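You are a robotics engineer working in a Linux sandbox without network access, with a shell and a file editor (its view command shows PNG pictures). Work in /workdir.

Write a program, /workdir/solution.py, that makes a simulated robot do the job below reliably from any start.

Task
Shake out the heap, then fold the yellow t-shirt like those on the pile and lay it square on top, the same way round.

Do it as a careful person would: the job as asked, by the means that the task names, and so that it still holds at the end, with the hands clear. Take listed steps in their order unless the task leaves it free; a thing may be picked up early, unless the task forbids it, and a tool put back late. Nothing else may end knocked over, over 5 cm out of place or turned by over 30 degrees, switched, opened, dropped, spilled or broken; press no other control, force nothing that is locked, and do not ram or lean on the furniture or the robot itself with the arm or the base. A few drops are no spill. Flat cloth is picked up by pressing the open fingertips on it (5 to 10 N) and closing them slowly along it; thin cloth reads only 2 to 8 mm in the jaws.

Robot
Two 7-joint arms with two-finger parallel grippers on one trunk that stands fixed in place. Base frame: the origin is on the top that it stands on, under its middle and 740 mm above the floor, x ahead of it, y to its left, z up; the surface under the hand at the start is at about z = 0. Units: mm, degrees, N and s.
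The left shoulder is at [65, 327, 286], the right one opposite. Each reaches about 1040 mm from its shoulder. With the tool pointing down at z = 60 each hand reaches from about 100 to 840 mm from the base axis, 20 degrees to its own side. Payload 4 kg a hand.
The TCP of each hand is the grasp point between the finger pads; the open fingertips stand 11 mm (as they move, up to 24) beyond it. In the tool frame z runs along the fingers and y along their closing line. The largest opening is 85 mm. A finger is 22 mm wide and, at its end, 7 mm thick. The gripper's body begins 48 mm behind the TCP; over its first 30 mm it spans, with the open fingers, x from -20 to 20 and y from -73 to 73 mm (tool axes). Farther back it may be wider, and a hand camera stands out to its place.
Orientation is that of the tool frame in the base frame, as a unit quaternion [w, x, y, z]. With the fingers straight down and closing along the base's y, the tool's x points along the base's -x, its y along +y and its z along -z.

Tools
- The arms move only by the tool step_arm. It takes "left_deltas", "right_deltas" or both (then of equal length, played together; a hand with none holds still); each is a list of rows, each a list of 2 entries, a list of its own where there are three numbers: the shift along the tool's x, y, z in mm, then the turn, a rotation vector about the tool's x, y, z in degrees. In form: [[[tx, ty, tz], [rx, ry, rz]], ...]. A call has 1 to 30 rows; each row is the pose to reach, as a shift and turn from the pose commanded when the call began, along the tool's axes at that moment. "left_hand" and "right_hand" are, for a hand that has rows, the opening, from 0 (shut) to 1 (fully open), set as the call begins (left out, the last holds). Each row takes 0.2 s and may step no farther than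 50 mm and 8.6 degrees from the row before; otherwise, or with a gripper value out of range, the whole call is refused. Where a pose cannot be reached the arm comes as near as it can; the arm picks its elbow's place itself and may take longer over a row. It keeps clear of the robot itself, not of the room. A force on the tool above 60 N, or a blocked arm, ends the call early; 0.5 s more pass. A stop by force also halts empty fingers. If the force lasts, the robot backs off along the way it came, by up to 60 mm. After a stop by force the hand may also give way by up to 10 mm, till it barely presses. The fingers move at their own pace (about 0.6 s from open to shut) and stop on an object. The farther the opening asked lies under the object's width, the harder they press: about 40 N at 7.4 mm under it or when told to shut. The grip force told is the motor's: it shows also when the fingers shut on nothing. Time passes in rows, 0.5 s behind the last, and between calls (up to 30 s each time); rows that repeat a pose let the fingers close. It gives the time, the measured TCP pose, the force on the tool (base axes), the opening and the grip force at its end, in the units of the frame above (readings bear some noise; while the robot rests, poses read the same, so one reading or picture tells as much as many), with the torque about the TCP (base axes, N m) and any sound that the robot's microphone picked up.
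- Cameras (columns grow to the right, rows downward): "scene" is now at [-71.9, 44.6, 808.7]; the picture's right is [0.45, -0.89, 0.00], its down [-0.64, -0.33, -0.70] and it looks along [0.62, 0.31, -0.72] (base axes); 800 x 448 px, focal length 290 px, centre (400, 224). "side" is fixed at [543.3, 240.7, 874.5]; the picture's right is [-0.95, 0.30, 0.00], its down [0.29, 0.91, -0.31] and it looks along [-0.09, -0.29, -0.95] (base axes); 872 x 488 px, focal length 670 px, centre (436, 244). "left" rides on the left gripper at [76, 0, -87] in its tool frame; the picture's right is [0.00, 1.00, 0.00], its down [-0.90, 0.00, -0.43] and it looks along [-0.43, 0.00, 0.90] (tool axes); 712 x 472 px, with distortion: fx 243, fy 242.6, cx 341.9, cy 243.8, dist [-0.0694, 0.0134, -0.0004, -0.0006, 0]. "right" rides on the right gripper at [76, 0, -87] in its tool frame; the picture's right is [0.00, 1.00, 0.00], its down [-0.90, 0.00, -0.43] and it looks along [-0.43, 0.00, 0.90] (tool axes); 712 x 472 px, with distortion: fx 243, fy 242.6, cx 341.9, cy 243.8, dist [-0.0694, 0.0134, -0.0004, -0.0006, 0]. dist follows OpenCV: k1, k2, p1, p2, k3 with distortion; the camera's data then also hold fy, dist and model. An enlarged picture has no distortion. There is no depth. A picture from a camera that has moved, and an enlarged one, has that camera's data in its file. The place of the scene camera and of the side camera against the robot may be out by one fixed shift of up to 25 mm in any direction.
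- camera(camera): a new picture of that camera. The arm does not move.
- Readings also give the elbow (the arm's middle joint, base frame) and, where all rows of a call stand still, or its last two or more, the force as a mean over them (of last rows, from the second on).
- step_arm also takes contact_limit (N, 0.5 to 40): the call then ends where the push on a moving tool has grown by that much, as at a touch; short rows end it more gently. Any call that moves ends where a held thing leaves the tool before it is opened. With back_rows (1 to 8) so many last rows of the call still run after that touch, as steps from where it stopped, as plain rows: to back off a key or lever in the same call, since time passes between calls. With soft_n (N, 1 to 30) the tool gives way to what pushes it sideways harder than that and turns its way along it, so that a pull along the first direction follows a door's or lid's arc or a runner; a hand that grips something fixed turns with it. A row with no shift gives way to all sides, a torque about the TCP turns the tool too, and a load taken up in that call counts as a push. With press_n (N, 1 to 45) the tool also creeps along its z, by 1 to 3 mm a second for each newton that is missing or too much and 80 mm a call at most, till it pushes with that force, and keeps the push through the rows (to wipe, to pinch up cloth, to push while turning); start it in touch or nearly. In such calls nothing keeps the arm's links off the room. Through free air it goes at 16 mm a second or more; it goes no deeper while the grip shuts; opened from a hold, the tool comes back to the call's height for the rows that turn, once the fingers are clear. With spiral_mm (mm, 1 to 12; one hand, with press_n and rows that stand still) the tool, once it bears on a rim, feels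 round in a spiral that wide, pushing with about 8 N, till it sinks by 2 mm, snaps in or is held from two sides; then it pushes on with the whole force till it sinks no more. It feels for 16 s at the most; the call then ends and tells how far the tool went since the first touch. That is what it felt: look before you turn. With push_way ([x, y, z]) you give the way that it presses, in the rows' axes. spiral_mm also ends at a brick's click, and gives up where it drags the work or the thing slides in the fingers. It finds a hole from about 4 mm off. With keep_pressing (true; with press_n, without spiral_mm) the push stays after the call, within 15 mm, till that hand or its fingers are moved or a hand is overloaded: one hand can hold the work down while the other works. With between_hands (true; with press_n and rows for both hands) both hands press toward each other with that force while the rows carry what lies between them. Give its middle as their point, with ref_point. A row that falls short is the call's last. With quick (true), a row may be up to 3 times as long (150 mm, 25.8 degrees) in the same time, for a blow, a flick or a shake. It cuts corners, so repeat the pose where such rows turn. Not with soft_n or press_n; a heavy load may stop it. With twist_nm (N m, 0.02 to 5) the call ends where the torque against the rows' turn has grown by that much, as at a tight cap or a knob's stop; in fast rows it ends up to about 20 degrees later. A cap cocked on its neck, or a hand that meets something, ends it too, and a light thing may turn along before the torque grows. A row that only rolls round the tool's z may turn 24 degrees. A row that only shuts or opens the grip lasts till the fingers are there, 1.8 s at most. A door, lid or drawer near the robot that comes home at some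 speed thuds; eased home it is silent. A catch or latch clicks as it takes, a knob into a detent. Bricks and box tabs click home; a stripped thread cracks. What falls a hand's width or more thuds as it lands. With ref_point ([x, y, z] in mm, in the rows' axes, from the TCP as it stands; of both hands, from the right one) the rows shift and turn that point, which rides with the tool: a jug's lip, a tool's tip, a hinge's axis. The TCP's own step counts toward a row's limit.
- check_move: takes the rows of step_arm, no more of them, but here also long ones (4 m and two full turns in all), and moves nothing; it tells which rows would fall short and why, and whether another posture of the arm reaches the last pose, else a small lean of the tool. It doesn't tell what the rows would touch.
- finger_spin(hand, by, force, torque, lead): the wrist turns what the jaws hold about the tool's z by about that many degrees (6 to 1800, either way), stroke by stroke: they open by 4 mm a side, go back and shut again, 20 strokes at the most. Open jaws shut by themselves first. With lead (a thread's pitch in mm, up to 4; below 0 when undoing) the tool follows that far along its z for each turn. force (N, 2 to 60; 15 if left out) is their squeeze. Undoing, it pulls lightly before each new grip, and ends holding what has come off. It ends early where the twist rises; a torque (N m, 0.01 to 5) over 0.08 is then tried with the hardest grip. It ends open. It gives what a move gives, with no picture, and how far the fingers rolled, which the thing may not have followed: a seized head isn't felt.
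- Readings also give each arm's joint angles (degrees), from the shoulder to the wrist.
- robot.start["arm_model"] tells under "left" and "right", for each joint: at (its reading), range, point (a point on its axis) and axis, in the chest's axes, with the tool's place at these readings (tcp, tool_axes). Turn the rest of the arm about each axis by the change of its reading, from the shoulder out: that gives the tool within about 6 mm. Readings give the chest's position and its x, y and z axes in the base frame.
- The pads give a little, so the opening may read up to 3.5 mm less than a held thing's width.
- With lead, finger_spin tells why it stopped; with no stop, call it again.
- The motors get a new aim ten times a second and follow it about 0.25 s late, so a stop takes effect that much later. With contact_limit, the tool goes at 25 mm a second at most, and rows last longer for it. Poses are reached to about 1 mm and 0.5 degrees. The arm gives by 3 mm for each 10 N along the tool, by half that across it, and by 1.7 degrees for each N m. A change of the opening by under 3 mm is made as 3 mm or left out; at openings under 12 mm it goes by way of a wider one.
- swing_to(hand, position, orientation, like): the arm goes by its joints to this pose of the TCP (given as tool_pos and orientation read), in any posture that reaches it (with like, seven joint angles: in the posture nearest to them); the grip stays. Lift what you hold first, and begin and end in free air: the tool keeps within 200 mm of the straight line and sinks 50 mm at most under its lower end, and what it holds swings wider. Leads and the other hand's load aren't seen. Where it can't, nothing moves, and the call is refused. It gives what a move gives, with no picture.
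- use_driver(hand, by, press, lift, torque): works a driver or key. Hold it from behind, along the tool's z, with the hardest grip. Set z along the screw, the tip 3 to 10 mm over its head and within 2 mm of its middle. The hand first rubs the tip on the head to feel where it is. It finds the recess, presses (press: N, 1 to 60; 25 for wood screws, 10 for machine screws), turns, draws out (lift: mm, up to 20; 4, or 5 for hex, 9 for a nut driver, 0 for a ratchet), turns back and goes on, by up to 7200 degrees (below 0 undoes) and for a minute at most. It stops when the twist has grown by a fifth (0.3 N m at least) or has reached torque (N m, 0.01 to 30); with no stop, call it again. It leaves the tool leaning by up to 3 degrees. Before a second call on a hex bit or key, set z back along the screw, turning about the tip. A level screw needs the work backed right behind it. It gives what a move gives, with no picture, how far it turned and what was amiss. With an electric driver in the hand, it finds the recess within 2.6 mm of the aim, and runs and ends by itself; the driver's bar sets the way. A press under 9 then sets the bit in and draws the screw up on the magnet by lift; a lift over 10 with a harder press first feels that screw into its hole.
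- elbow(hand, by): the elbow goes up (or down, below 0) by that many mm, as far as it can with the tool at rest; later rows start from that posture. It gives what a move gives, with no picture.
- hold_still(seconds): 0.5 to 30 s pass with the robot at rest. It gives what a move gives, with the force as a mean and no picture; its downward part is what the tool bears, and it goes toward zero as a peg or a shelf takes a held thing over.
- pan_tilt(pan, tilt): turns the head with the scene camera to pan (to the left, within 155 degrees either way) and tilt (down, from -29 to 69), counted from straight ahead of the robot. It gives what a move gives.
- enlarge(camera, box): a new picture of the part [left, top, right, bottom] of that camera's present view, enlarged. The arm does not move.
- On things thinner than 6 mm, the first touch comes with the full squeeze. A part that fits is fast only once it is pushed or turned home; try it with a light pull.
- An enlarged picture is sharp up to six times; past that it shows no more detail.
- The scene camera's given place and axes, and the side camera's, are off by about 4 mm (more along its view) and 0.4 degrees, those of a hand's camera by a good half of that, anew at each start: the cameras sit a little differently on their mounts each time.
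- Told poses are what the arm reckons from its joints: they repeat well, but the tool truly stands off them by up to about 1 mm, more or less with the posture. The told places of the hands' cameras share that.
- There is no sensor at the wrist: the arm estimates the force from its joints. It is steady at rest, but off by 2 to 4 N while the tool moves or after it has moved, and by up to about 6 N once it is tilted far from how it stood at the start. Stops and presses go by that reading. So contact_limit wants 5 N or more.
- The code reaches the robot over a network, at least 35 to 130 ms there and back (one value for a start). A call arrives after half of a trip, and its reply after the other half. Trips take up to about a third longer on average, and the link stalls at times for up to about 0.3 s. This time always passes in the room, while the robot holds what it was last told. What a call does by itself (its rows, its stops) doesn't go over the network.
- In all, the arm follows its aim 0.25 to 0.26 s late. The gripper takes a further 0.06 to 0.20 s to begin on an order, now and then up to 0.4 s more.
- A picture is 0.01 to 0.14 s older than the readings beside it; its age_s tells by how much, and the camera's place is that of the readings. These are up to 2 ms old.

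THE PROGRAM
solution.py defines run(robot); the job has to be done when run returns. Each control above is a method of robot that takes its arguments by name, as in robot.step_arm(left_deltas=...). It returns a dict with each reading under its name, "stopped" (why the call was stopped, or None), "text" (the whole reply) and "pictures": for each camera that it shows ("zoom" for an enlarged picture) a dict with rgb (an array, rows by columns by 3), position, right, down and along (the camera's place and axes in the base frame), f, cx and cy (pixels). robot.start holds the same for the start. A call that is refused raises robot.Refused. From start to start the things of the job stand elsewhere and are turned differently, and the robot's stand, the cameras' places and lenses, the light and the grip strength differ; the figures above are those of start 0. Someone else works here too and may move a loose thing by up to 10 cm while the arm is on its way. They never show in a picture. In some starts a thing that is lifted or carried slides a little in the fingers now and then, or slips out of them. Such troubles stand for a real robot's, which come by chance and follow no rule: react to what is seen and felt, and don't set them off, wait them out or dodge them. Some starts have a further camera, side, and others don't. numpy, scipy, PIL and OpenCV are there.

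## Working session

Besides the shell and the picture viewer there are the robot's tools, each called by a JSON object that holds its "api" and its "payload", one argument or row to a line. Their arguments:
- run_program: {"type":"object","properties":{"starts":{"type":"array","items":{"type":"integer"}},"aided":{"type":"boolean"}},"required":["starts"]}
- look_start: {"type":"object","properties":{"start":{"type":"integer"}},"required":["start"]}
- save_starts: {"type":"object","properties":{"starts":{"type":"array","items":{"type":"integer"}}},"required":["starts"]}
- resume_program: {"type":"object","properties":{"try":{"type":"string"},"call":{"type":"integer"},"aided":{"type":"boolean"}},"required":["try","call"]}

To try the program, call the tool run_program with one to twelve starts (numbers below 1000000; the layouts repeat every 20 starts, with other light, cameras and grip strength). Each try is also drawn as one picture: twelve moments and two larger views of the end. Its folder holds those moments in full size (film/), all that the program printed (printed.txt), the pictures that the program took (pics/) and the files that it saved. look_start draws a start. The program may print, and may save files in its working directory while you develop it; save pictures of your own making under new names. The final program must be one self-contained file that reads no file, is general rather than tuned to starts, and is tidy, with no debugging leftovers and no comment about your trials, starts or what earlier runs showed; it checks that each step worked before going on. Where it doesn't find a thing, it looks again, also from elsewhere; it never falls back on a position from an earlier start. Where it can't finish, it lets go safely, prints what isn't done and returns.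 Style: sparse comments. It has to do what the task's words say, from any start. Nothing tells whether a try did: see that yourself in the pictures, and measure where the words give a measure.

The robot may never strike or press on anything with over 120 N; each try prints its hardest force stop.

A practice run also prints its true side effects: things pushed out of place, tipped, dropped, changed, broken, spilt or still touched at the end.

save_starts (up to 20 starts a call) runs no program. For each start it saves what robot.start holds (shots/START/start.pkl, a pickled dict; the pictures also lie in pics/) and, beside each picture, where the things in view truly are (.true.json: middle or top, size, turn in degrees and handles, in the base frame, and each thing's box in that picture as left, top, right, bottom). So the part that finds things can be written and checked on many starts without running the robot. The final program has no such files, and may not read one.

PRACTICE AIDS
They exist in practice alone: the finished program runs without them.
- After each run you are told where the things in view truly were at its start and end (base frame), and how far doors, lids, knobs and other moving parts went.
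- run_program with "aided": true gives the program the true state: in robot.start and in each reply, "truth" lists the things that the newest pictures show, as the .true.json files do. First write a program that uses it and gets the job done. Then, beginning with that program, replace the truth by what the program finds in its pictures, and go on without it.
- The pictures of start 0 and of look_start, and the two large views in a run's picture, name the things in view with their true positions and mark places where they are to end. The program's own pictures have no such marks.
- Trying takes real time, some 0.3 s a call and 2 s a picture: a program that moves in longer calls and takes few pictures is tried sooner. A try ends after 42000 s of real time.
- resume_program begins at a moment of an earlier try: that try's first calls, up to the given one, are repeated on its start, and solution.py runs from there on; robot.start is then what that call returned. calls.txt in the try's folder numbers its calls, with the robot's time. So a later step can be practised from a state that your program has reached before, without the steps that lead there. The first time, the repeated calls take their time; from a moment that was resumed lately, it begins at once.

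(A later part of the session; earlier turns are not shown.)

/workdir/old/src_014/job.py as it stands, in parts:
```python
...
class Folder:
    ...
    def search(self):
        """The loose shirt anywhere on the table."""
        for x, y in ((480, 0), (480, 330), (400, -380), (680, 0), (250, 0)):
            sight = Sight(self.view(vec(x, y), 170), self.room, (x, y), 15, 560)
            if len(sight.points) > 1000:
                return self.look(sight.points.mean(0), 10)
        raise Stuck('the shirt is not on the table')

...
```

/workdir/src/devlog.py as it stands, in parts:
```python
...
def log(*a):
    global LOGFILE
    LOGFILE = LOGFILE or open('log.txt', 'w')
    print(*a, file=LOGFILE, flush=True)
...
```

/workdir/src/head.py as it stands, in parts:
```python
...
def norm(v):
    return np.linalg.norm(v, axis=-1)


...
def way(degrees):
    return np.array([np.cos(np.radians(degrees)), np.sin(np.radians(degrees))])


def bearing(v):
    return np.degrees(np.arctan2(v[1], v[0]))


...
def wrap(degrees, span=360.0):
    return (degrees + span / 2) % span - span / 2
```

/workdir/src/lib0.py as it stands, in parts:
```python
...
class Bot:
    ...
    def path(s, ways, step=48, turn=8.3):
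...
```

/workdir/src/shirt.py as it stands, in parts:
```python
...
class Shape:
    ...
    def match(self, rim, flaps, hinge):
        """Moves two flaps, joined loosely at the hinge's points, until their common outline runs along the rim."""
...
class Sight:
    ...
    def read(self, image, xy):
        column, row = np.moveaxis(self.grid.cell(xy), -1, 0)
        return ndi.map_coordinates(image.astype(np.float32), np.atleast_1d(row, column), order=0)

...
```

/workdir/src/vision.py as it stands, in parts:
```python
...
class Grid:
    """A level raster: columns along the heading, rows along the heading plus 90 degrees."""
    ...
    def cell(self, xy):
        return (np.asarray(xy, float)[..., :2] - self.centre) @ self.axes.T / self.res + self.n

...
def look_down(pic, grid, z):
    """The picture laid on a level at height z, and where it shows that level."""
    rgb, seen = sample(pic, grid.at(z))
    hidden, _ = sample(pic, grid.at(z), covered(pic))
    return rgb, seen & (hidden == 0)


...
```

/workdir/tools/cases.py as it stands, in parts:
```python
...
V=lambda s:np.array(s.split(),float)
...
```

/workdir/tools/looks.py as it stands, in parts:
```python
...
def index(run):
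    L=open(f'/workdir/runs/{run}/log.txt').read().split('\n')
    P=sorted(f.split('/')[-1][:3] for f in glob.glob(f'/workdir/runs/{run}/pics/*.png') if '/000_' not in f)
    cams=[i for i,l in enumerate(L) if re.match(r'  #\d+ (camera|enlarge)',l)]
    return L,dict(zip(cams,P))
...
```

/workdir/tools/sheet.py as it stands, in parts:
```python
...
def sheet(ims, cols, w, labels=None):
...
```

View /tmp/s.png

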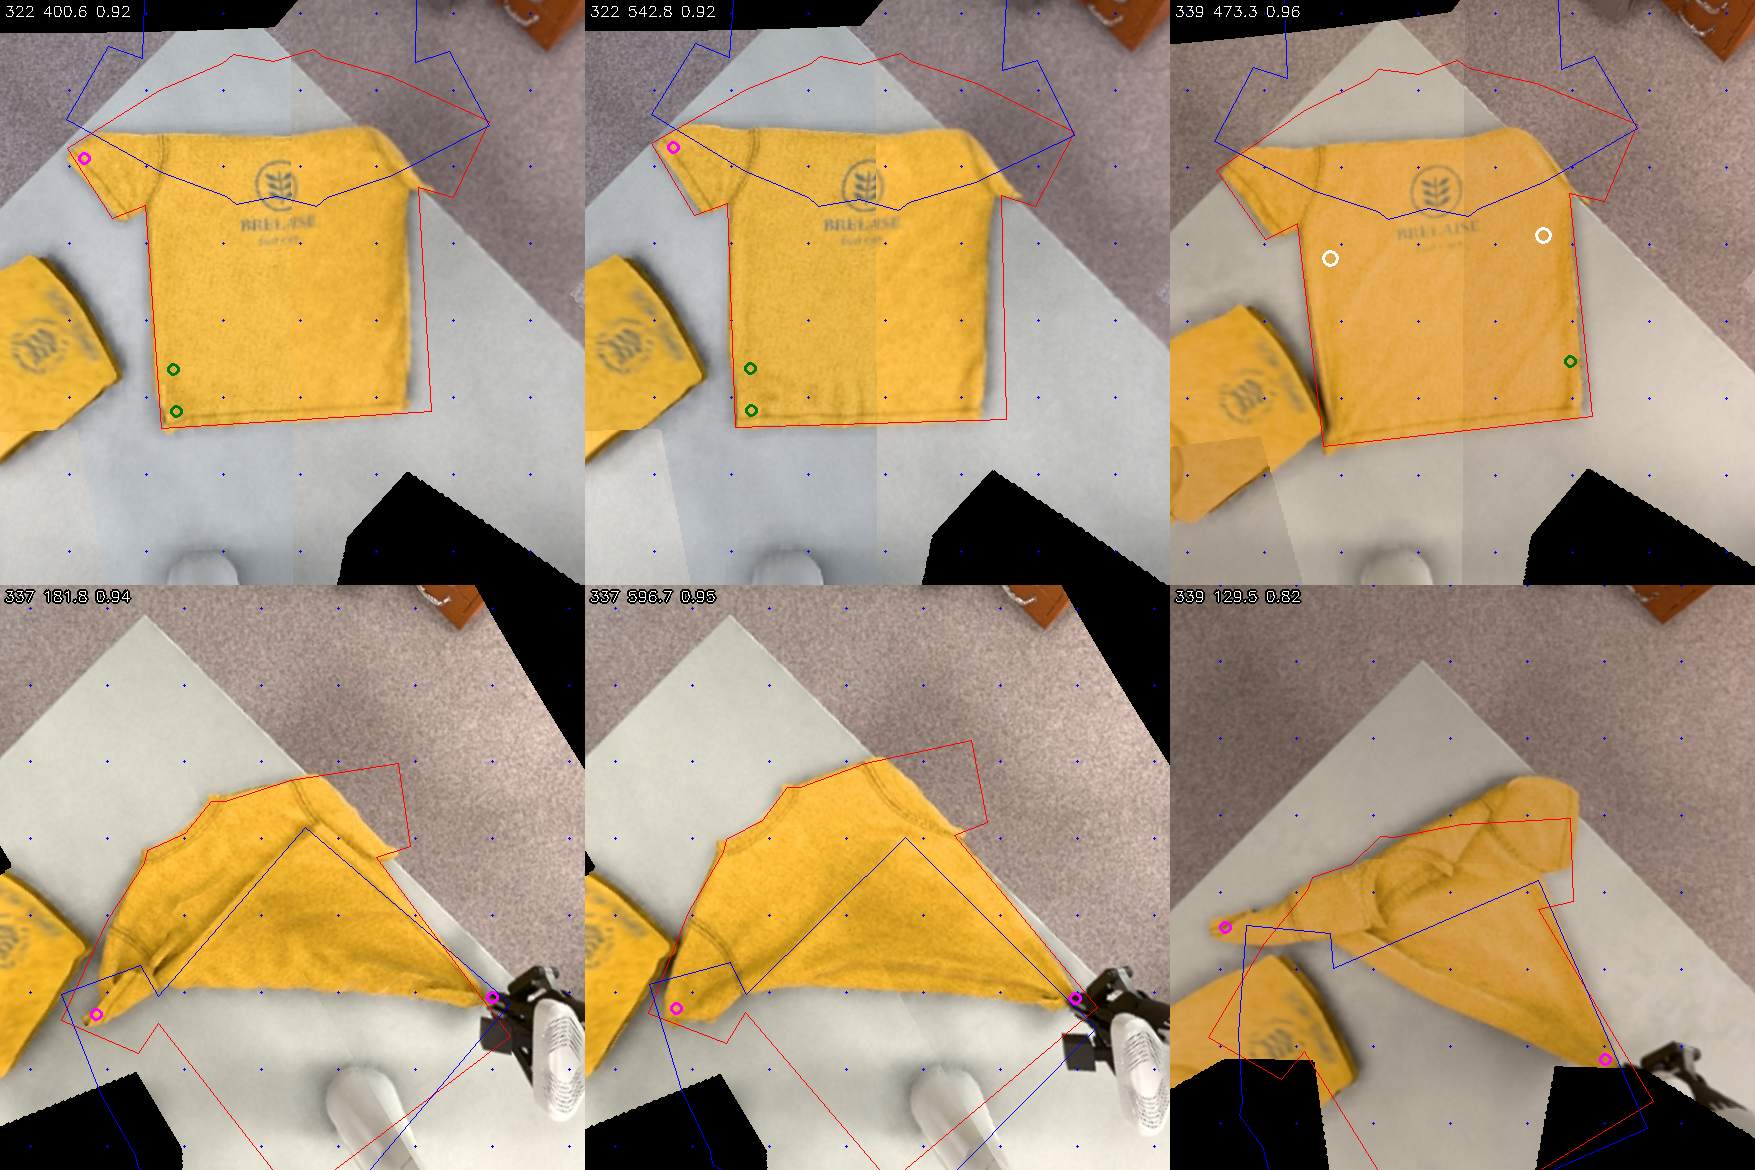

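```bash
cd /workdir && cat > /tmp/st.py <<'EOF'
import glob,re
for d in sorted(glob.glob('runs/01[789]_*')+glob.glob('runs/02*')):
    try: L=open(d+'/log.txt').read().split('\n')
    except: continue
    out=[]
    for i,l in enumerate(L):
        if l.startswith('plan tail'): out.append(l.split()[2][0]+l.split()[3][0])
        elif l.startswith('plan ends'): out.append('E'+l.split()[2][0])
        elif l.startswith('LOST'): out.append('!'+l.split()[2][:4]+l.split()[3][:3])
        elif l.startswith('shirt fit'):
            m=re.match(r'shirt fit (\S+) \[(.*?)\] \[(.*?)\]',l)
            def nm(s):
                x,y=map(float,s.split()); x=abs(x)
                return 'S' if x>190 and y>270 else 'H' if y<80 and x>110 else 'sh' if y>400 and x>100 else 'n' if y>400 else 'h' if y<80 else 'side'
            out.append(f'<{nm(m[2])}-{nm(m[3])} {m[1][1:]}>')
        elif l.startswith('   halved'): out.append('HALF')
        elif l.startswith('stack'): out.append('STACK')
    print(d[5:].replace('_start',' '),' '.join(out)[:330])
EOF
python /tmp/st.py
```

```text
017 220 rr rl Er !clotsli rl Er <h-sh .92> <H-S .76> !clotcou !clotcou !clotcou !clotcou !clotcou !clotcou
017 222 lr rl Er <side-sh .79> rr rl Er <H-S .88> <S-S .91> HALF STACK
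017 224 rr rl Er <H-sh .93> <sh-sh .92> lr El <H-S .92> <H-S .89> !clotcou !clotcou !clotcou !clotcou !clotcou
017 225 rr rl Er <H-sh .91> <sh-sh .87> lr El <H-S .94> !shiris
017 226 rr rl Er <H-S .93> <S-S .95> HALF STACK
017 230 rr rl Er <H-sh .94> <sh-sh .65> !clotcou !clotcou !clotcou !clotcou !clotcou !clotcou !clotcou
017 231 rr rl Er <h-S .97> <S-S .93> HALF STACK
017 233 rr rl Er <side-S .91> <side-S .72> rr rl Er <sh-side .82> <H-side .82> <H-S .93> <H-H .92> HALF STACK
017 234 rr rl Er <H-sh .92> <sh-sh .76> !clotcou !clotcou !clotcou !clotcou !clotcou !clotcou !clotcou
017 236 rr rl Er <H-side .91> <S-side .89> <sh-H .98> <H-H .93> HALF STACK
017 238 rr rl Er <H-sh .95> <sh-sh .85> lr El <H-S .93> !clotsli rl Er <H-sh .76> rr rl Er <S-side .93> lr El
017 239 lr rl !endof rr rl Er <S-side .93> <side-sh .6> rr rl Er <S-H .97> <S-H .96> HALF STACK
018 240 rr rl lr Er <H-S .94> !clotsli rl Er <H-S .95> <S-S .92> HALF STACK
018 243 rr rl lr Er <side-S .94> rl Er <H-S .96> <S-S .92> HALF STACK
018 244 rr rl lr Er <H-side .95> <S-side .93> HALF STACK
018 245 rr rl lr Er <H-sh .91> <S-sh .8> rr rl !endof rr rl lr Er <n-h .92> rr rl lr Er <H-S .97> <S-S .92> HALF STACK
018 247 rr rl lr Er <H-sh .91> <H-S .96> HALF lr Er <n-h .72> rr rl lr !endof lr rl lr Er <side-S .92>
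018 248 rr rl lr Er <H-side .95> <S-side .93> <H-H .91> lr Er <side-S .91> <S-S .96> HALF STACK
018 249 rr rl lr Er <H-S .95> <S-S .94> HALF STACK
018 250 rr rl lr Er <H-sh .95> lr Er <h-side .93> <S-S .95> HALF STACK
018 254 rr rl lr Er <H-S .94> <S-S .95> HALF STACK
018 256 rr rl lr Er <H-S .94> <S-S .96> HALF STACK
018 257 rr rl lr Er <side-S .94> <S-S .95> <H-H .94> rl El <S-side .96> lr El <S-H .98> <S-S .93> HALF STACK
018 258 rr rl lr Er <H-S .92> <S-S .94> HALF STACK
019 261 rr rl lr Er <H-S .95> <S-S .92> HALF STACK STACK
019 262 lr rl lr Er <S-S .96> HALF STACK STACK
019 266 rr rl lr Er <H-S .92> <S-S .93> HALF STACK STACK
019 269 lr rl lr Er <S-S .95> HALF STACK STACK
019 270 rr rl lr Er <H-S .93> <S-S .95> HALF STACK STACK
019 271 rr rl lr Er <S-S .97> <H-H .96> HALF lr Er <H-side .91> <S-side .89> <H-H .97> HALF STACK STACK
019 276 rr rl lr Er <H-sh .9> rl Er <H-side .92> <S-side .9> HALF <S-n .54> rr rl lr Er
019 278 rr rl lr Er <H-S .91> <S-S .95> HALF STACK STACK
019 279 lr rl lr Er <S-H .93> rl El <S-H .92> <S-S .96> HALF STACK STACK
019 281 rr rl lr Er <H-S .93> <S-S .92> HALF STACK STACK
019 286 rr rl lr Er <H-S .93> <S-S .92> HALF STACK STACK
019 290 rr rl lr Er <H-sh .94> lr Er <H-S .94> <S-S .93> HALF STACK STACK
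020 302 lr rl lr Er <sh-H .82> rr rl lr Er <S-S .97> HALF STACK
020 303 rr rl lr Er <H-S .95> <S-S .95> HALF STACK
020 304 rr rl lr Er <H-sh .96> !clotcou rr rl lr Er <H-S .96> <S-S .93> HALF STACK
020 307 rr rl lr Er <H-S .96> <S-S .94> HALF STACK
020 308 rr rl lr Er <H-side .94> <S-S .96> HALF STACK
020 309 rr rl lr Er <side-S .93> <S-S .95> HALF STACK
020 311 rr rl lr Er <H-S .95> <S-S .9> HALF STACK
020 312 rr rl lr Er <H-sh .94> lr Er <H-S .94> <S-S .92> HALF STACK
020 313 rr rl lr Er <H-S .95> <S-S .93> HALF STACK
020 314 rr rl lr Er <H-S .95> <S-S .96> HALF STACK
020 315 rr rl lr Er <H-n .96> <H-H .95> HALF STACK
020 319 lr rl lr Er <H-sh .88> lr Er <S-H .96> <S-H .94> lr El <S-H .93> <S-S .93> HALF lr rl lr Er
021 320 rr rl lr Er <H-sh .91> lr Er <H-S .92> <S-S .92> HALF STACK
021 321 rr rl lr Er <H-S .94> <S-S .92> HALF STACK
021 322 lr rl lr Er <sh-H .8> rr rl lr !endof lr rl lr !endof lr rl lr !armswou lr Er <H-S .96> <S-S .92> !armswou rr rl lr Er <H-S .95> <S-S .93> !armswou rr rl lr Er
021 325 rr rl lr Er <H-S .95> <S-S .92> HALF STACK
021 326 rr rl lr Er <H-S .9> <S-S .82> <S-S .83> <S-S .8> <S-S .83> <S-S .84> <S-S .83> <S-S .82> <S-S .82> <S-S .83> <S-S .83> <S-S .83> <S-S .83> <S-S .83>
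021 330 rr rl lr Er <h-side .91> <S-S .96> HALF STACK
021 336 rr rl lr Er <H-S .96> <S-S .94> HALF STACK
021 337 rr rl lr !endof lr rl lr Er <S-H .93> rl El <sh-H .92> rr rl lr Er <n-h .87> lr El <S-side .94> lr El !clotsli rl El <H-sh .85> rr rl lr Er <S-H .95> rl El
021 338 rr rl lr Er <H-S .93> <S-S .92> HALF STACK
021 339 lr rl lr Er <S-H .82> rr rl lr Er <n-h .59> rr rl lr Er <sh-H .89> rr rl lr Er <H-S .95> <S-S .97> HALF STACK
021 342 lr rl lr Er !clotsli rl Er <H-sh .75> rr rl lr Er <S-H .93> <S-H .91> HALF STACK
021 359 lr rl lr Er <H-sh .91> lr Er <S-H .97> <S-S .96> HALF lr !endof lr rl lr Er <H-n .9> <S-n .84> !armswou rr rl lr Er <H-S .94> <S-S .95> HALF STACK
```

```bash
cd /workdir && ls tools; sed -n '/plan tail/,+22p' runs/021_start339/log.txt | sed -n 1,48p | cut -c1-170
```

```text
allsim.sh
brief.sh
cases.pkl
cases.py
coll.py
crease.py
crop.py
drift.py
emu.py
ends.py
env.py
final.py
fits.py
fitview.py
geo.py
heights.py
landing.py
layouts.py
lays.py
look1.py
looks.py
mock.py
packets.py
plans.py
plans2.py
reach.py
sheet.py
shots.py
sim.py
simx.py
story.sh
sub.py
t_lay.py
t_mock.py
t_pile.py
t_table.py
tables.pkl
tails.py
tops.py
tuckfilm.py
variants.py
plan tail left right 0.0 [590. 380.] -140
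  #20 t=45.4 shake_out/take_tail 8 L[591. 382. 413.] F[-0. -0. -0.] w5.4 q[ -8.  34.  -6.  40.   3. 107.  54.] R[ 431. -504.  354.] F[ 0. -0. -2.] w85.3 q[-19.  13.   8. 
  #21 camera side
  #22 t=49.0 shake_out/take_tail 14 L[192.  46. 133.] F[-0.  1. -0.] w5.4 q[ 44.  18. -26. 125.  13.  39. -29.]  
  #23 camera side
  #24 t=50.5 take_tail/drop 1 L[192.  46. 134.] F[-0. -0.  0.] w84.7 q[ 44.  18. -26. 125.  13.  39. -28.]  
  #25 t=53.5 shake_out/take_tail 10 L[431. 502. 356.] F[-0.  1.  1.] w84.7 q[-13.  13.  16.  83.  -3.  85.   4.] R[342. 150. 306.] F[-0.  0. -0.] w85.3 q[ 42.  29. -29.  
  #26 camera side
  #27 camera right
   sight 1 [372. 197.]
  #28 t=55.2 settle/raise_elbow elbow R[342. 149. 306.] F[ 2.  0. -1.] w85.3 q[ 47.  27. -20.  74.  11.  68.  -8.]  NOTE ['right hand out of reach, approached as far as t
  #29 t=56.2 take_tail/pinch 2 R[385. 177. 166.] F[-0.  1.  1.] w46.2 q[ 52.  47. -12.  62.   9.  72. -22.]  
  #30 t=57.7 take_tail/pinch 4 R[384. 174.  28.] F[ 0.  0. -1.] w45.9 q[ 52.  56. -10.  71.  10.  54. -24.]  
  #31 t=58.7 take_tail/pinch 2 R[385. 177.  24.] F[-0. -0.  2.] w46.2 q[ 52.  57. -10.  70.  11.  54. -24.]  
  #32 t=60.2 take_tail/pinch 3 R[385. 178.  26.] F[2. 1. 8.] w4.4 q[ 52.  56. -10.  70.  10.  54. -24.]  
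  #33 t=61.1 take_tail/pinch 1 R[384. 174.  28.] F[ 1. -1. -0.] w4.1 q[ 52.  56. -10.  71.  10.  54. -24.]  
plan tail right left 0.5 [490. 280.] -130
  #34 t=64.0 shake_out/take_tail 11 L[431. 504. 354.] F[-0.  1.  1.] w84.7 q[-13.  13.  16.  83.  -3.  84.   4.] R[482. 266. 604.] F[-0.  2.  0.] w4.1 q[ 51.  33. -12.  2
  #35 camera side
  #36 t=67.9 shake_out/take_tail 15 R[ 158. -115.  228.] F[-0.  0. -2.] w4.1 q[ 46.  -4. -17. 126.  -2.  57. -12.]  
  #37 camera side
  #38 t=70.9 shake_out/take_tail 7 L[316. 158. 304.] F[ 0.  2. -1.] w84.7 q[ 14.  -8. -16. 115.  -4.  60.   5.] R[ 156. -118.  234.] F[-0. -0. -1.] w4.1 q[ 46.  -5. -18. 
  #39 camera side
plan tail left right 0.0 [190.  50.] 40
  #47 t=84.9 shake_out/take_tail 15 L[185.  62. 610.] F[-1.  1. -1.] w5.1 q[ 37. -10. -17.  61.  -8. 106. -98.] R[ 431. -504.  353.] F[1. 1. 0.] w84.7 q[ 1. 14. 35. 84. -
  #48 camera side
  #49 t=88.8 shake_out/take_tail 15 L[589. 385. 234.] F[-1.  1.  1.] w5.1 q[ -0.  33.  11.  75.  -6.  72. -29.]  
  #50 camera side
  #51 t=92.2 shake_out/take_tail 9 L[587. 383. 236.] F[-0.  1.  0.] w5.1 q[  0.  33.  10.  74.  -6.  73. -29.] R[315. 128. 302.] F[1. 0. 0.] w84.7 q[56. 22. -6. 82.  3. 6
  #52 camera side
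  #53 camera right
   sight 3 [343. 179.]
  #54 t=94.7 take_tail/pinch 3 R[301. 171. 165.] F[1. 2. 0.] w45.9 q[ 63.  40.  -2.  75.   1.  65. -25.]  
  #55 t=96.1 take_tail/pinch 4 R[301. 170.  29.] F[-2.  0. -1.] w45.9 q[ 63.  51.  -2.  82.   2.  47. -25.]  
  #56 t=97.2 take_tail/pinch 2 R[301. 170.  24.] F[-0.  0.  0.] w45.9 q[ 63.  51.  -1.  82.   2.  47. -25.]  
  #57 t=98.9 take_tail/pinch 3 R[303. 171.  25.] F[-0. -2. 10.] w4.4 q[ 64.  51.  -1.  83.   2.  45. -26.]  
  #58 t=100.5 take_tail/pinch 1 R[299. 169.  28.] F[ 1.  0. -0.] w4.1 q[ 63.  51.  -2.  82.   2.  47. -25.]  
plan ends right 5.1 [370. 340.] -20 1.0
  #59 t=104.0 spread/carry 13 L[632. 423. 440.] F[-0.  0.  0.] w5.1 q[ -4.  36.  18.  33. -12. 105. -60.] R[518. 102. 438.] F[-1.  1. -3.] w3.7 q[ 41.  40.  -7.  27.   5.
  #60 t=109.5 spread/stretch 5 L[673. 537. 437.] F[ 0. -3.  1.] w5.1 q[-14.  39.  18.  29. -13.  96. -50.] R[476. -13. 438.] F[1. 3. 0.] w3.7 q[ 34.  30.  -8.  42.   4. 1
  #61 t=113.0 spread/shake 14 L[663. 512. 441.] F[-2. -2.  1.] w5.1 q[-12.  38.  17.  31. -12.  97. -52.] R[486.  13. 440.] F[-2.  0. -1.] w3.7 q[ 36.  33.  -8.  36.   5.
  #62 camera side
  #63 t=115.0 spread/stretch 2 L[673. 538. 434.] F[-3. -4.  0.] w5.1 q[-14.  39.  16.  29. -13.  96. -51.] R[478. -13. 437.] F[0. 3. 0.] w3.7 q[ 34.  31.  -8.  41.   4. 1
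span 530
  #64 t=117.2 spread_by_ends/spread 4 L[842. 445. 401.] F[-1. -1. -0.] w5.1 q[ -4.  46.  16.  31. -14.  68. -61.] R[667. -56. 403.] F[0. 1. 0.] w3.7 q[22. 42. -7. 29.  6.
  #65 t=121.4 spread_by_ends/spread 14 L[459. 582.  78.] F[0. 1. 1.] w5.1 q[-23.  38.  15. 100. -13.  44. -29.] R[284. 100.  77.] F[-1. -0. -1.] w3.7 q[58. 40. -7. 97.  7
plan tail right right 0.6 [560. 230.] -140
  #82 t=145.7 shake_out/take_tail 11 L[432. 503. 354.] F[-1. -0.  0.] w85.3 q[-20.  13.   7.  82.  -2.  84.   2.] R[551. 221. 411.] F[1. 1. 1.] w6.5 q[ 44.  44. -15.  30.
```

```bash
cd /workdir && cat > tools/tails2.py <<'EOF'
"tails2.py run ...: one row per run, the view of every trailing end with the pinch marked"
import sys,re; sys.path[:0]=['/workdir','/workdir/tools']
from cases import *; import cv2; from sheet import sheet
ims=[];lab=[]; N=8; H=200; r=1.7
for run in sys.argv[1:]:
    run,_,skip=run.partition(':'); L,P=index(run); row=[]
    for i,l in enumerate(L):
        m=re.match(r'plan tail (\w+) (\w+) \S+ \[(.*?)\] (\S+)',l)
        if not m: continue
        j=next((j for j in range(i,len(L)) if L[j].startswith('   sight') or L[j].startswith('LOST')),None)
        if j is None or L[j].startswith('LOST'): continue
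        c=V(re.search(r'\[(.*?)\]',L[j])[1]); p=pic(run,P[j-1]); a=float(m[4])
        g=S.Grid(c,H,r,a-90); rgb,seen=S.look_down(p,g,6); im=np.ascontiguousarray((rgb*seen[...,None])[...,::-1]); w=''
        for k in range(j+1,min(j+12,len(L))):
            if L[k].startswith(('plan','LOST')): w+=L[k][:8]*L[k].startswith('LOST'); break
            q=re.search(r'take_tail/pinch 1 [LR]\[(.*?)\].* w(\S+)',L[k])
            if q: cv2.circle(im,tuple(map(int,g.cell(V(q[1])))),5,(255,0,0),2); w+=' w'+q[2]
        row.append((im[::-1].copy(),f'{run[9:]} {m[1][0]}{m[2][0]}{w}'))
    row=row[int(skip or 0):][:N]
    row+=[(np.zeros_like(row[0][0]),'')]*(-len(row)%4)
    ims+=[x[0] for x in row]; lab+=[x[1] for x in row]
cv2.imwrite('/tmp/s.png',sheet(ims,N,ims[0].shape[1],lab))
EOF
python tools/tails2.py 021_start321 021_start325 021_start330 021_start338 021_start339 021_start339:8 021_start322 021_start322:8 021_start359 021_start342
```

```text
(no output)
```

View /tmp/s.png

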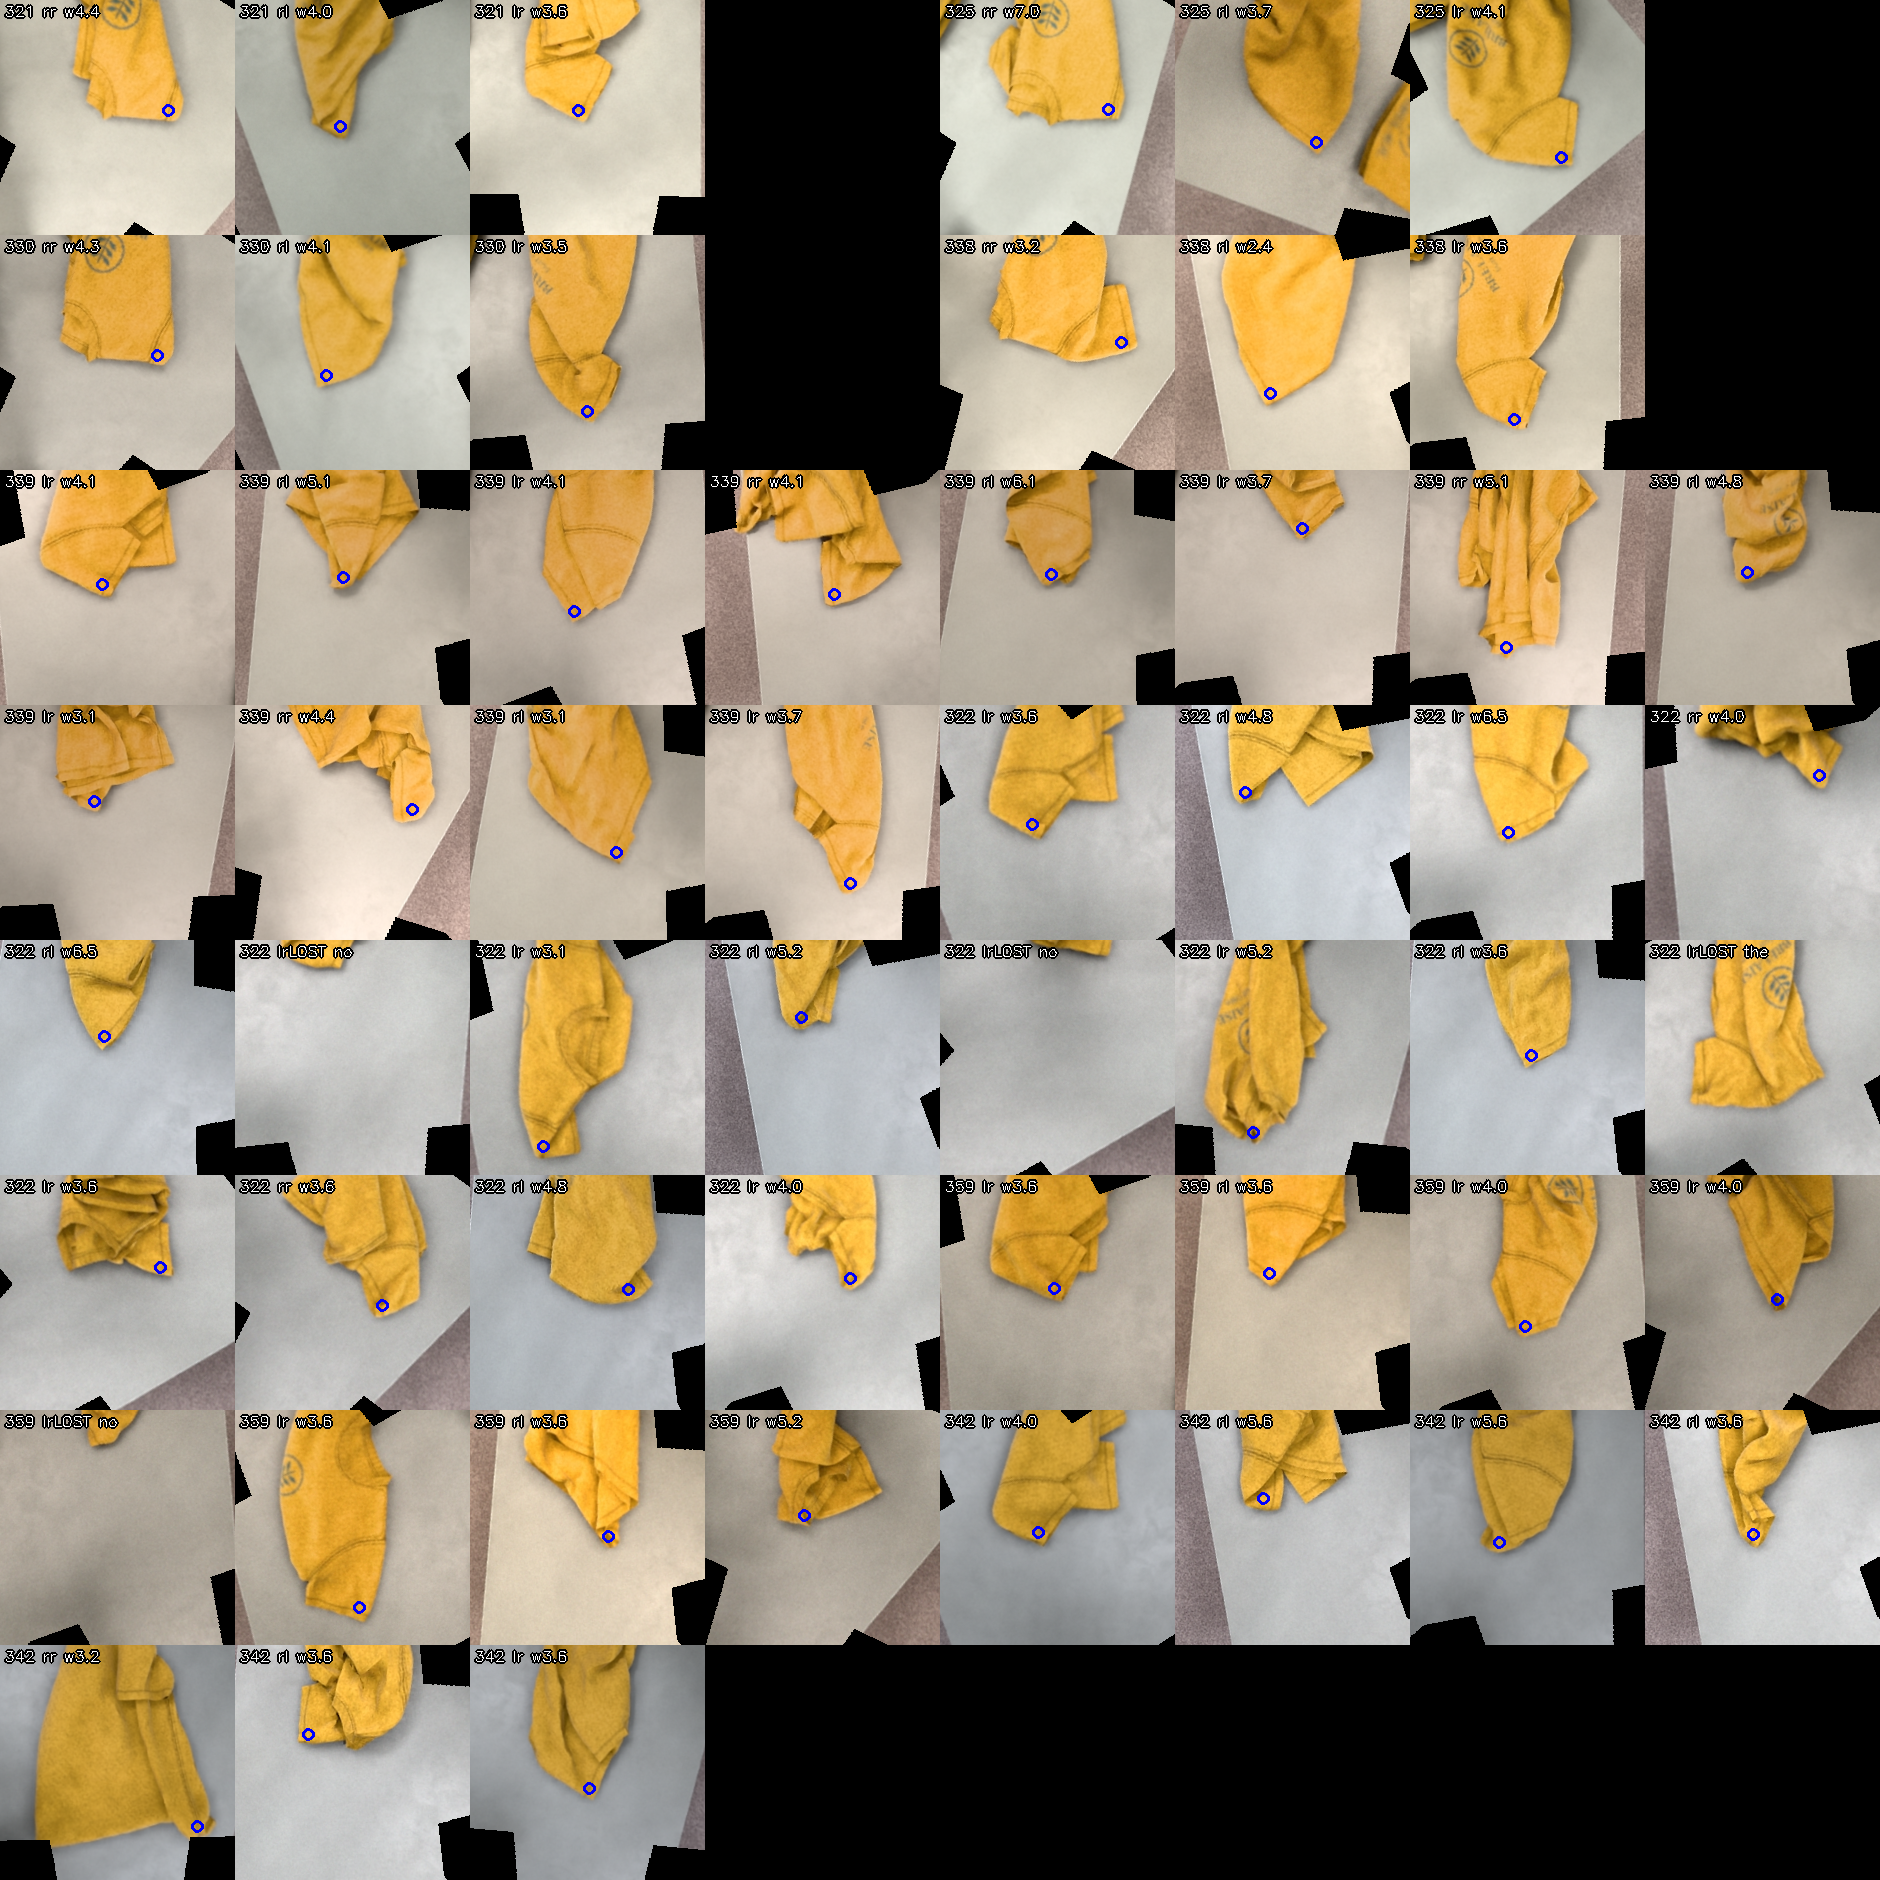

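```bash
cd /workdir && cat > /tmp/st2.py <<'EOF'
import glob,re,numpy as np,sys
sys.path.insert(0,'/workdir'); import solution as S
V=lambda s:np.array(s.split(),float)
for d in sorted(glob.glob('runs/01[89]_*')+glob.glob('runs/02*')):
    try: L=open(d+'/log.txt').read().split('\n')
    except: continue
    out=[]
    for i,l in enumerate(L):
        m=re.match(r'plan tail (\w+) (\w+) \S+ \[(.*?)\] (\S+)',l)
        if m:
            o,a=V(m[3]),float(m[4]); s='?'; drop=''; side=''
            for x in L[i+1:i+30]:
                if x.startswith(('plan','LOST')): break
                if 'take_tail/drop' in x: drop='d'
                q=re.search(r'take_tail \d+ '+m[1][0].upper()+r'\[(.*?)\].*?q\[(.*?)\]',x)
                if q and not side and V(q[1])[2]<150:
                    Q=V(q[2]); sg=1 if m[1]=='left' else -1; yaw=S.bearing(V(q[1])[:2]-(65,sg*327))-sg*Q[6]; side='+' if S.wrap(a-yaw)>0 else '-'
                q=re.search(r'take_tail/pinch 1 [LR]\[(.*?)\].* w(\S+)',x)
                if q: s=f'{S.norm(V(q[1])[:2]-o-520*S.way(a)):.0f}/{q[2]}'
            out.append(m[1][0]+drop+side+s)
        elif l.startswith('span') and out[-1]=='E': out[-1]+=l.split()[1]
        elif l.startswith('plan ends'): out.append('E')
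        elif l.startswith('LOST'): out.append('!'+l.split()[2][:4])
        elif l.startswith('shirt fit') and out[-1][0]=='E':
            m=re.match(r'shirt fit (\S+) \[(.*?)\] \[(.*?)\]',l)
            def nm(s):
                x,y=map(float,s.split()); x=abs(x)
                return 'S' if x>190 and y>270 else 'H' if y<80 and x>110 else 'sh' if y>400 and x>100 else 'n' if y>400 else 'h' if y<80 else 'side'
            nx=next(x for x in L[i+1:] if x.startswith(('   pairs','   halve ')))
            out.append(f'<{nm(m[2])}-{nm(m[3])} {m[1][1:]} {"OK" if len(nx.split())>1 else "NO"}>\n       ')
    print(d[14:],'   ',' '.join(out).rstrip())
EOF
python /tmp/st2.py
```

```text
240     rd+240/4.8 r367/4.4 l349/3.6 E530 <H-S .94 OK>
        !clot r381/3.2 E530 <H-S .95 OK>
243     rd-228/3.9 r324/6.0 l275/3.7 E477 <side-S .94 OK>
        r373/3.2 E530 <H-S .96 OK>
244     rd+228/4.3 r369/2.7 l397/2.7 E530 <H-side .95 OK>
245     rd+237/4.0 r350/4.0 l358/4.7 E530 <H-sh .91 OK>
        rd+232/6.8 r? !end rd+357/5.3 r259/8.4 l266/4.3 E445 <n-h .92 NO>
        rd+265/4.0 r255/3.7 l310/5.3 E530 <H-S .97 OK>
247     rd-225/3.6 r326/2.8 l414/3.6 E492 <H-sh .91 OK>
        l197/3.6 E382 <n-h .72 NO>
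        rd+165/3.6 r329/7.2 l? !end ld-367/3.6 r223/4.0 l205/3.2 E471 <side-S .92 OK>
248     rd+234/4.4 r364/3.7 l376/4.8 E530 <H-side .95 OK>
        l362/3.9 E512 <side-S .91 OK>
249     rd-220/3.1 r359/3.1 l370/3.6 E530 <H-S .95 OK>
250     rd+241/4.4 r362/2.8 l392/3.6 E530 <H-sh .95 NO>
        l368/3.6 E530 <h-side .93 OK>
254     rd+237/4.0 r360/3.2 l408/3.6 E530 <H-S .94 OK>
256     rd+235/4.3 r208/6.8 l206/3.7 E530 <H-S .94 OK>
257     rd+262/2.4 r381/4.4 l261/3.6 E506 <side-S .94 OK>
        r318/3.6 E504 <S-side .96 NO>
        l325/4.4 E530 <S-H .98 OK>
258     rd+242/4.0 r321/4.5 l290/4.0 E514 <H-S .92 OK>
261     rd+237/5.6 r362/2.8 l332/4.3 E530 <H-S .95 OK>
262     ld-248/4.0 r308/4.8 l365/5.2 E500 <S-S .96 OK>
266     rd+205/4.0 r392/2.9 l437/4.0 E530 <H-S .92 OK>
269     ld-239/3.1 r295/2.7 l362/4.0 E510 <S-S .95 OK>
270     rd+251/4.3 r363/4.1 l427/4.1 E530 <H-S .93 OK>
271     rd-212/4.0 r287/3.6 l338/5.6 E484 <S-S .97 OK>
        l411/4.3 E530 <H-side .91 OK>
276     rd+228/4.5 r216/3.1 l375/6.6 E507 <H-sh .9 NO>
        r375/3.1 E530 <H-side .92 OK>
        rd+356/5.9 r188/7.3 l207/5.6 E446
278     rd+244/4.0 r336/2.9 l416/3.6 E530 <H-S .91 OK>
279     ld-231/3.2 r308/3.5 l369/3.5 E530 <S-H .93 NO>
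        r399/3.5 E530 <S-H .92 OK>
281     rd+241/5.2 r367/3.5 l426/4.3 E530 <H-S .93 OK>
286     rd+236/3.6 r405/4.0 l395/6.4 E530 <H-S .93 OK>
290     rd+248/4.4 r358/2.4 l419/3.6 E530 <H-sh .94 NO>
        l392/3.6 E530 <H-S .94 OK>
302     ld-240/3.6 r296/3.6 l365/4.0 E530 <sh-H .82 NO>
        rd+236/3.6 r275/3.6 l287/4.4 E469 <S-S .97 OK>
303     rd-237/4.0 r350/3.2 l351/3.6 E530 <H-S .95 OK>
304     rd+240/4.3 r358/3.7 l397/4.0 E530 <H-sh .96 NO>
        !clot rd+216/5.9 r261/3.7 l406/4.0 E530 <H-S .96 OK>
307     rd-227/4.8 r317/3.9 l302/3.7 E509 <H-S .96 OK>
308     rd+234/4.0 r351/3.6 l396/3.6 E530 <H-side .94 OK>
309     rd-209/2.7 r344/5.9 l341/3.5 E510 <side-S .93 OK>
311     rd-216/3.6 r371/3.1 l382/3.6 E530 <H-S .95 OK>
312     rd+240/4.5 r232/3.3 l330/6.0 E491 <H-sh .94 NO>
        l327/3.3 E530 <H-S .94 OK>
313     rd-238/4.4 r346/4.4 l405/3.2 E530 <H-S .95 OK>
314     rd+235/6.4 r371/2.9 l414/4.0 E530 <H-S .95 OK>
315     rd-242/4.3 r347/6.2 l258/4.3 E468 <H-n .96 OK>
319     ld-233/3.7 r309/4.8 l364/4.4 E506 <H-sh .88 NO>
        l289/3.3 E503 <S-H .96 OK>
        l301/3.7 E509 <S-H .93 OK>
        ld-247/3.7 r307/5.9 l215/4.1 E471
320     rd+244/3.6 r347/3.6 l328/3.6 E511 <H-sh .91 NO>
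        l344/3.6 E530 <H-S .92 OK>
321     rd+239/4.4 r336/4.0 l309/3.6 E530 <H-S .94 OK>
322     ld-243/3.6 r279/4.8 l338/6.5 E491 <sh-H .8 NO>
        rd+183/4.0 r284/6.5 l? !end ld-393/3.1 r254/5.2 l? !end ld+368/5.2 r315/3.6 l? !arms l287/3.6 E515 <H-S .96 OK>
        !arms rd+262/3.6 r322/4.8 l300/4.0 E500 <H-S .95 OK>
        !arms rd-242/5.2 r290/6.8 l200/5.2 E422
325     rd+237/7.0 r364/3.7 l392/4.1 E530 <H-S .95 OK>
326     rd+253/3.1 r399/3.7 l414/3.7 E530 <H-S .9 OK>
330     rd+249/4.3 r361/4.1 l419/3.5 E530 <h-side .91 OK>
336     rd+227/4.0 r226/4.0 l391/4.4 E530 <H-S .96 OK>
337     rd+257/3.2 r379/3.6 l? !end ld-368/3.6 r329/6.8 l330/4.4 E530 <S-H .93 NO>
        r381/4.4 E530 <sh-H .92 NO>
        rd+207/4.4 r187/4.8 l194/4.8 E422 <n-h .87 NO>
        l222/7.1 E425 <S-side .94 NO>
        l299/4.1 E !clot r274/4.1 E481 <H-sh .85 NO>
        rd+162/6.5 r242/4.1 l330/2.7 E530 <S-H .95 NO>
        r402/4.1 E530
338     rd+243/3.2 r391/2.4 l434/3.6 E530 <H-S .93 OK>
339     ld-231/4.1 r303/5.1 l361/4.1 E530 <S-H .82 NO>
        rd+247/4.1 r297/6.1 l219/3.7 E470 <n-h .59 NO>
        rd-338/5.1 r295/4.8 l285/3.1 E508 <sh-H .89 NO>
        rd+237/4.4 r373/3.1 l425/3.7 E530 <H-S .95 OK>
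342     ld-245/4.0 r274/5.6 l349/5.6 E !clot r331/3.6 E516 <H-sh .75 NO>
        rd-369/3.2 r281/3.6 l364/3.6 E530 <S-H .93 OK>
359     ld-227/3.6 r290/3.6 l378/4.0 E505 <H-sh .91 NO>
        l333/4.0 E495 <S-H .97 OK>
        l? !end ld-370/3.6 r337/3.6 l301/5.2 E472 <H-n .9 OK>
        !arms rd-232/3.6 r376/4.9 l384/4.0 E530 <H-S .94 OK>
```

```bash
cd /workdir && sed -i 's/N=8; H=200/N=int(os.environ.get("N",8)); K=int(os.environ.get("K",N)); H=200/; s/import sys,re;/import sys,re,os;/; s/\[:N\]/[:K]/; s/(-len(row)%4)/(-len(row)%min(K,4))/' tools/tails2.py && N=9 K=3 python tools/tails2.py 020_start303 020_start307 020_start309 020_start311 020_start313 020_start315 018_start249 019_start271 018_start243 020_start302 020_start319 019_start262 019_start269 019_start279 020_start308
```

```text
(no output)
```

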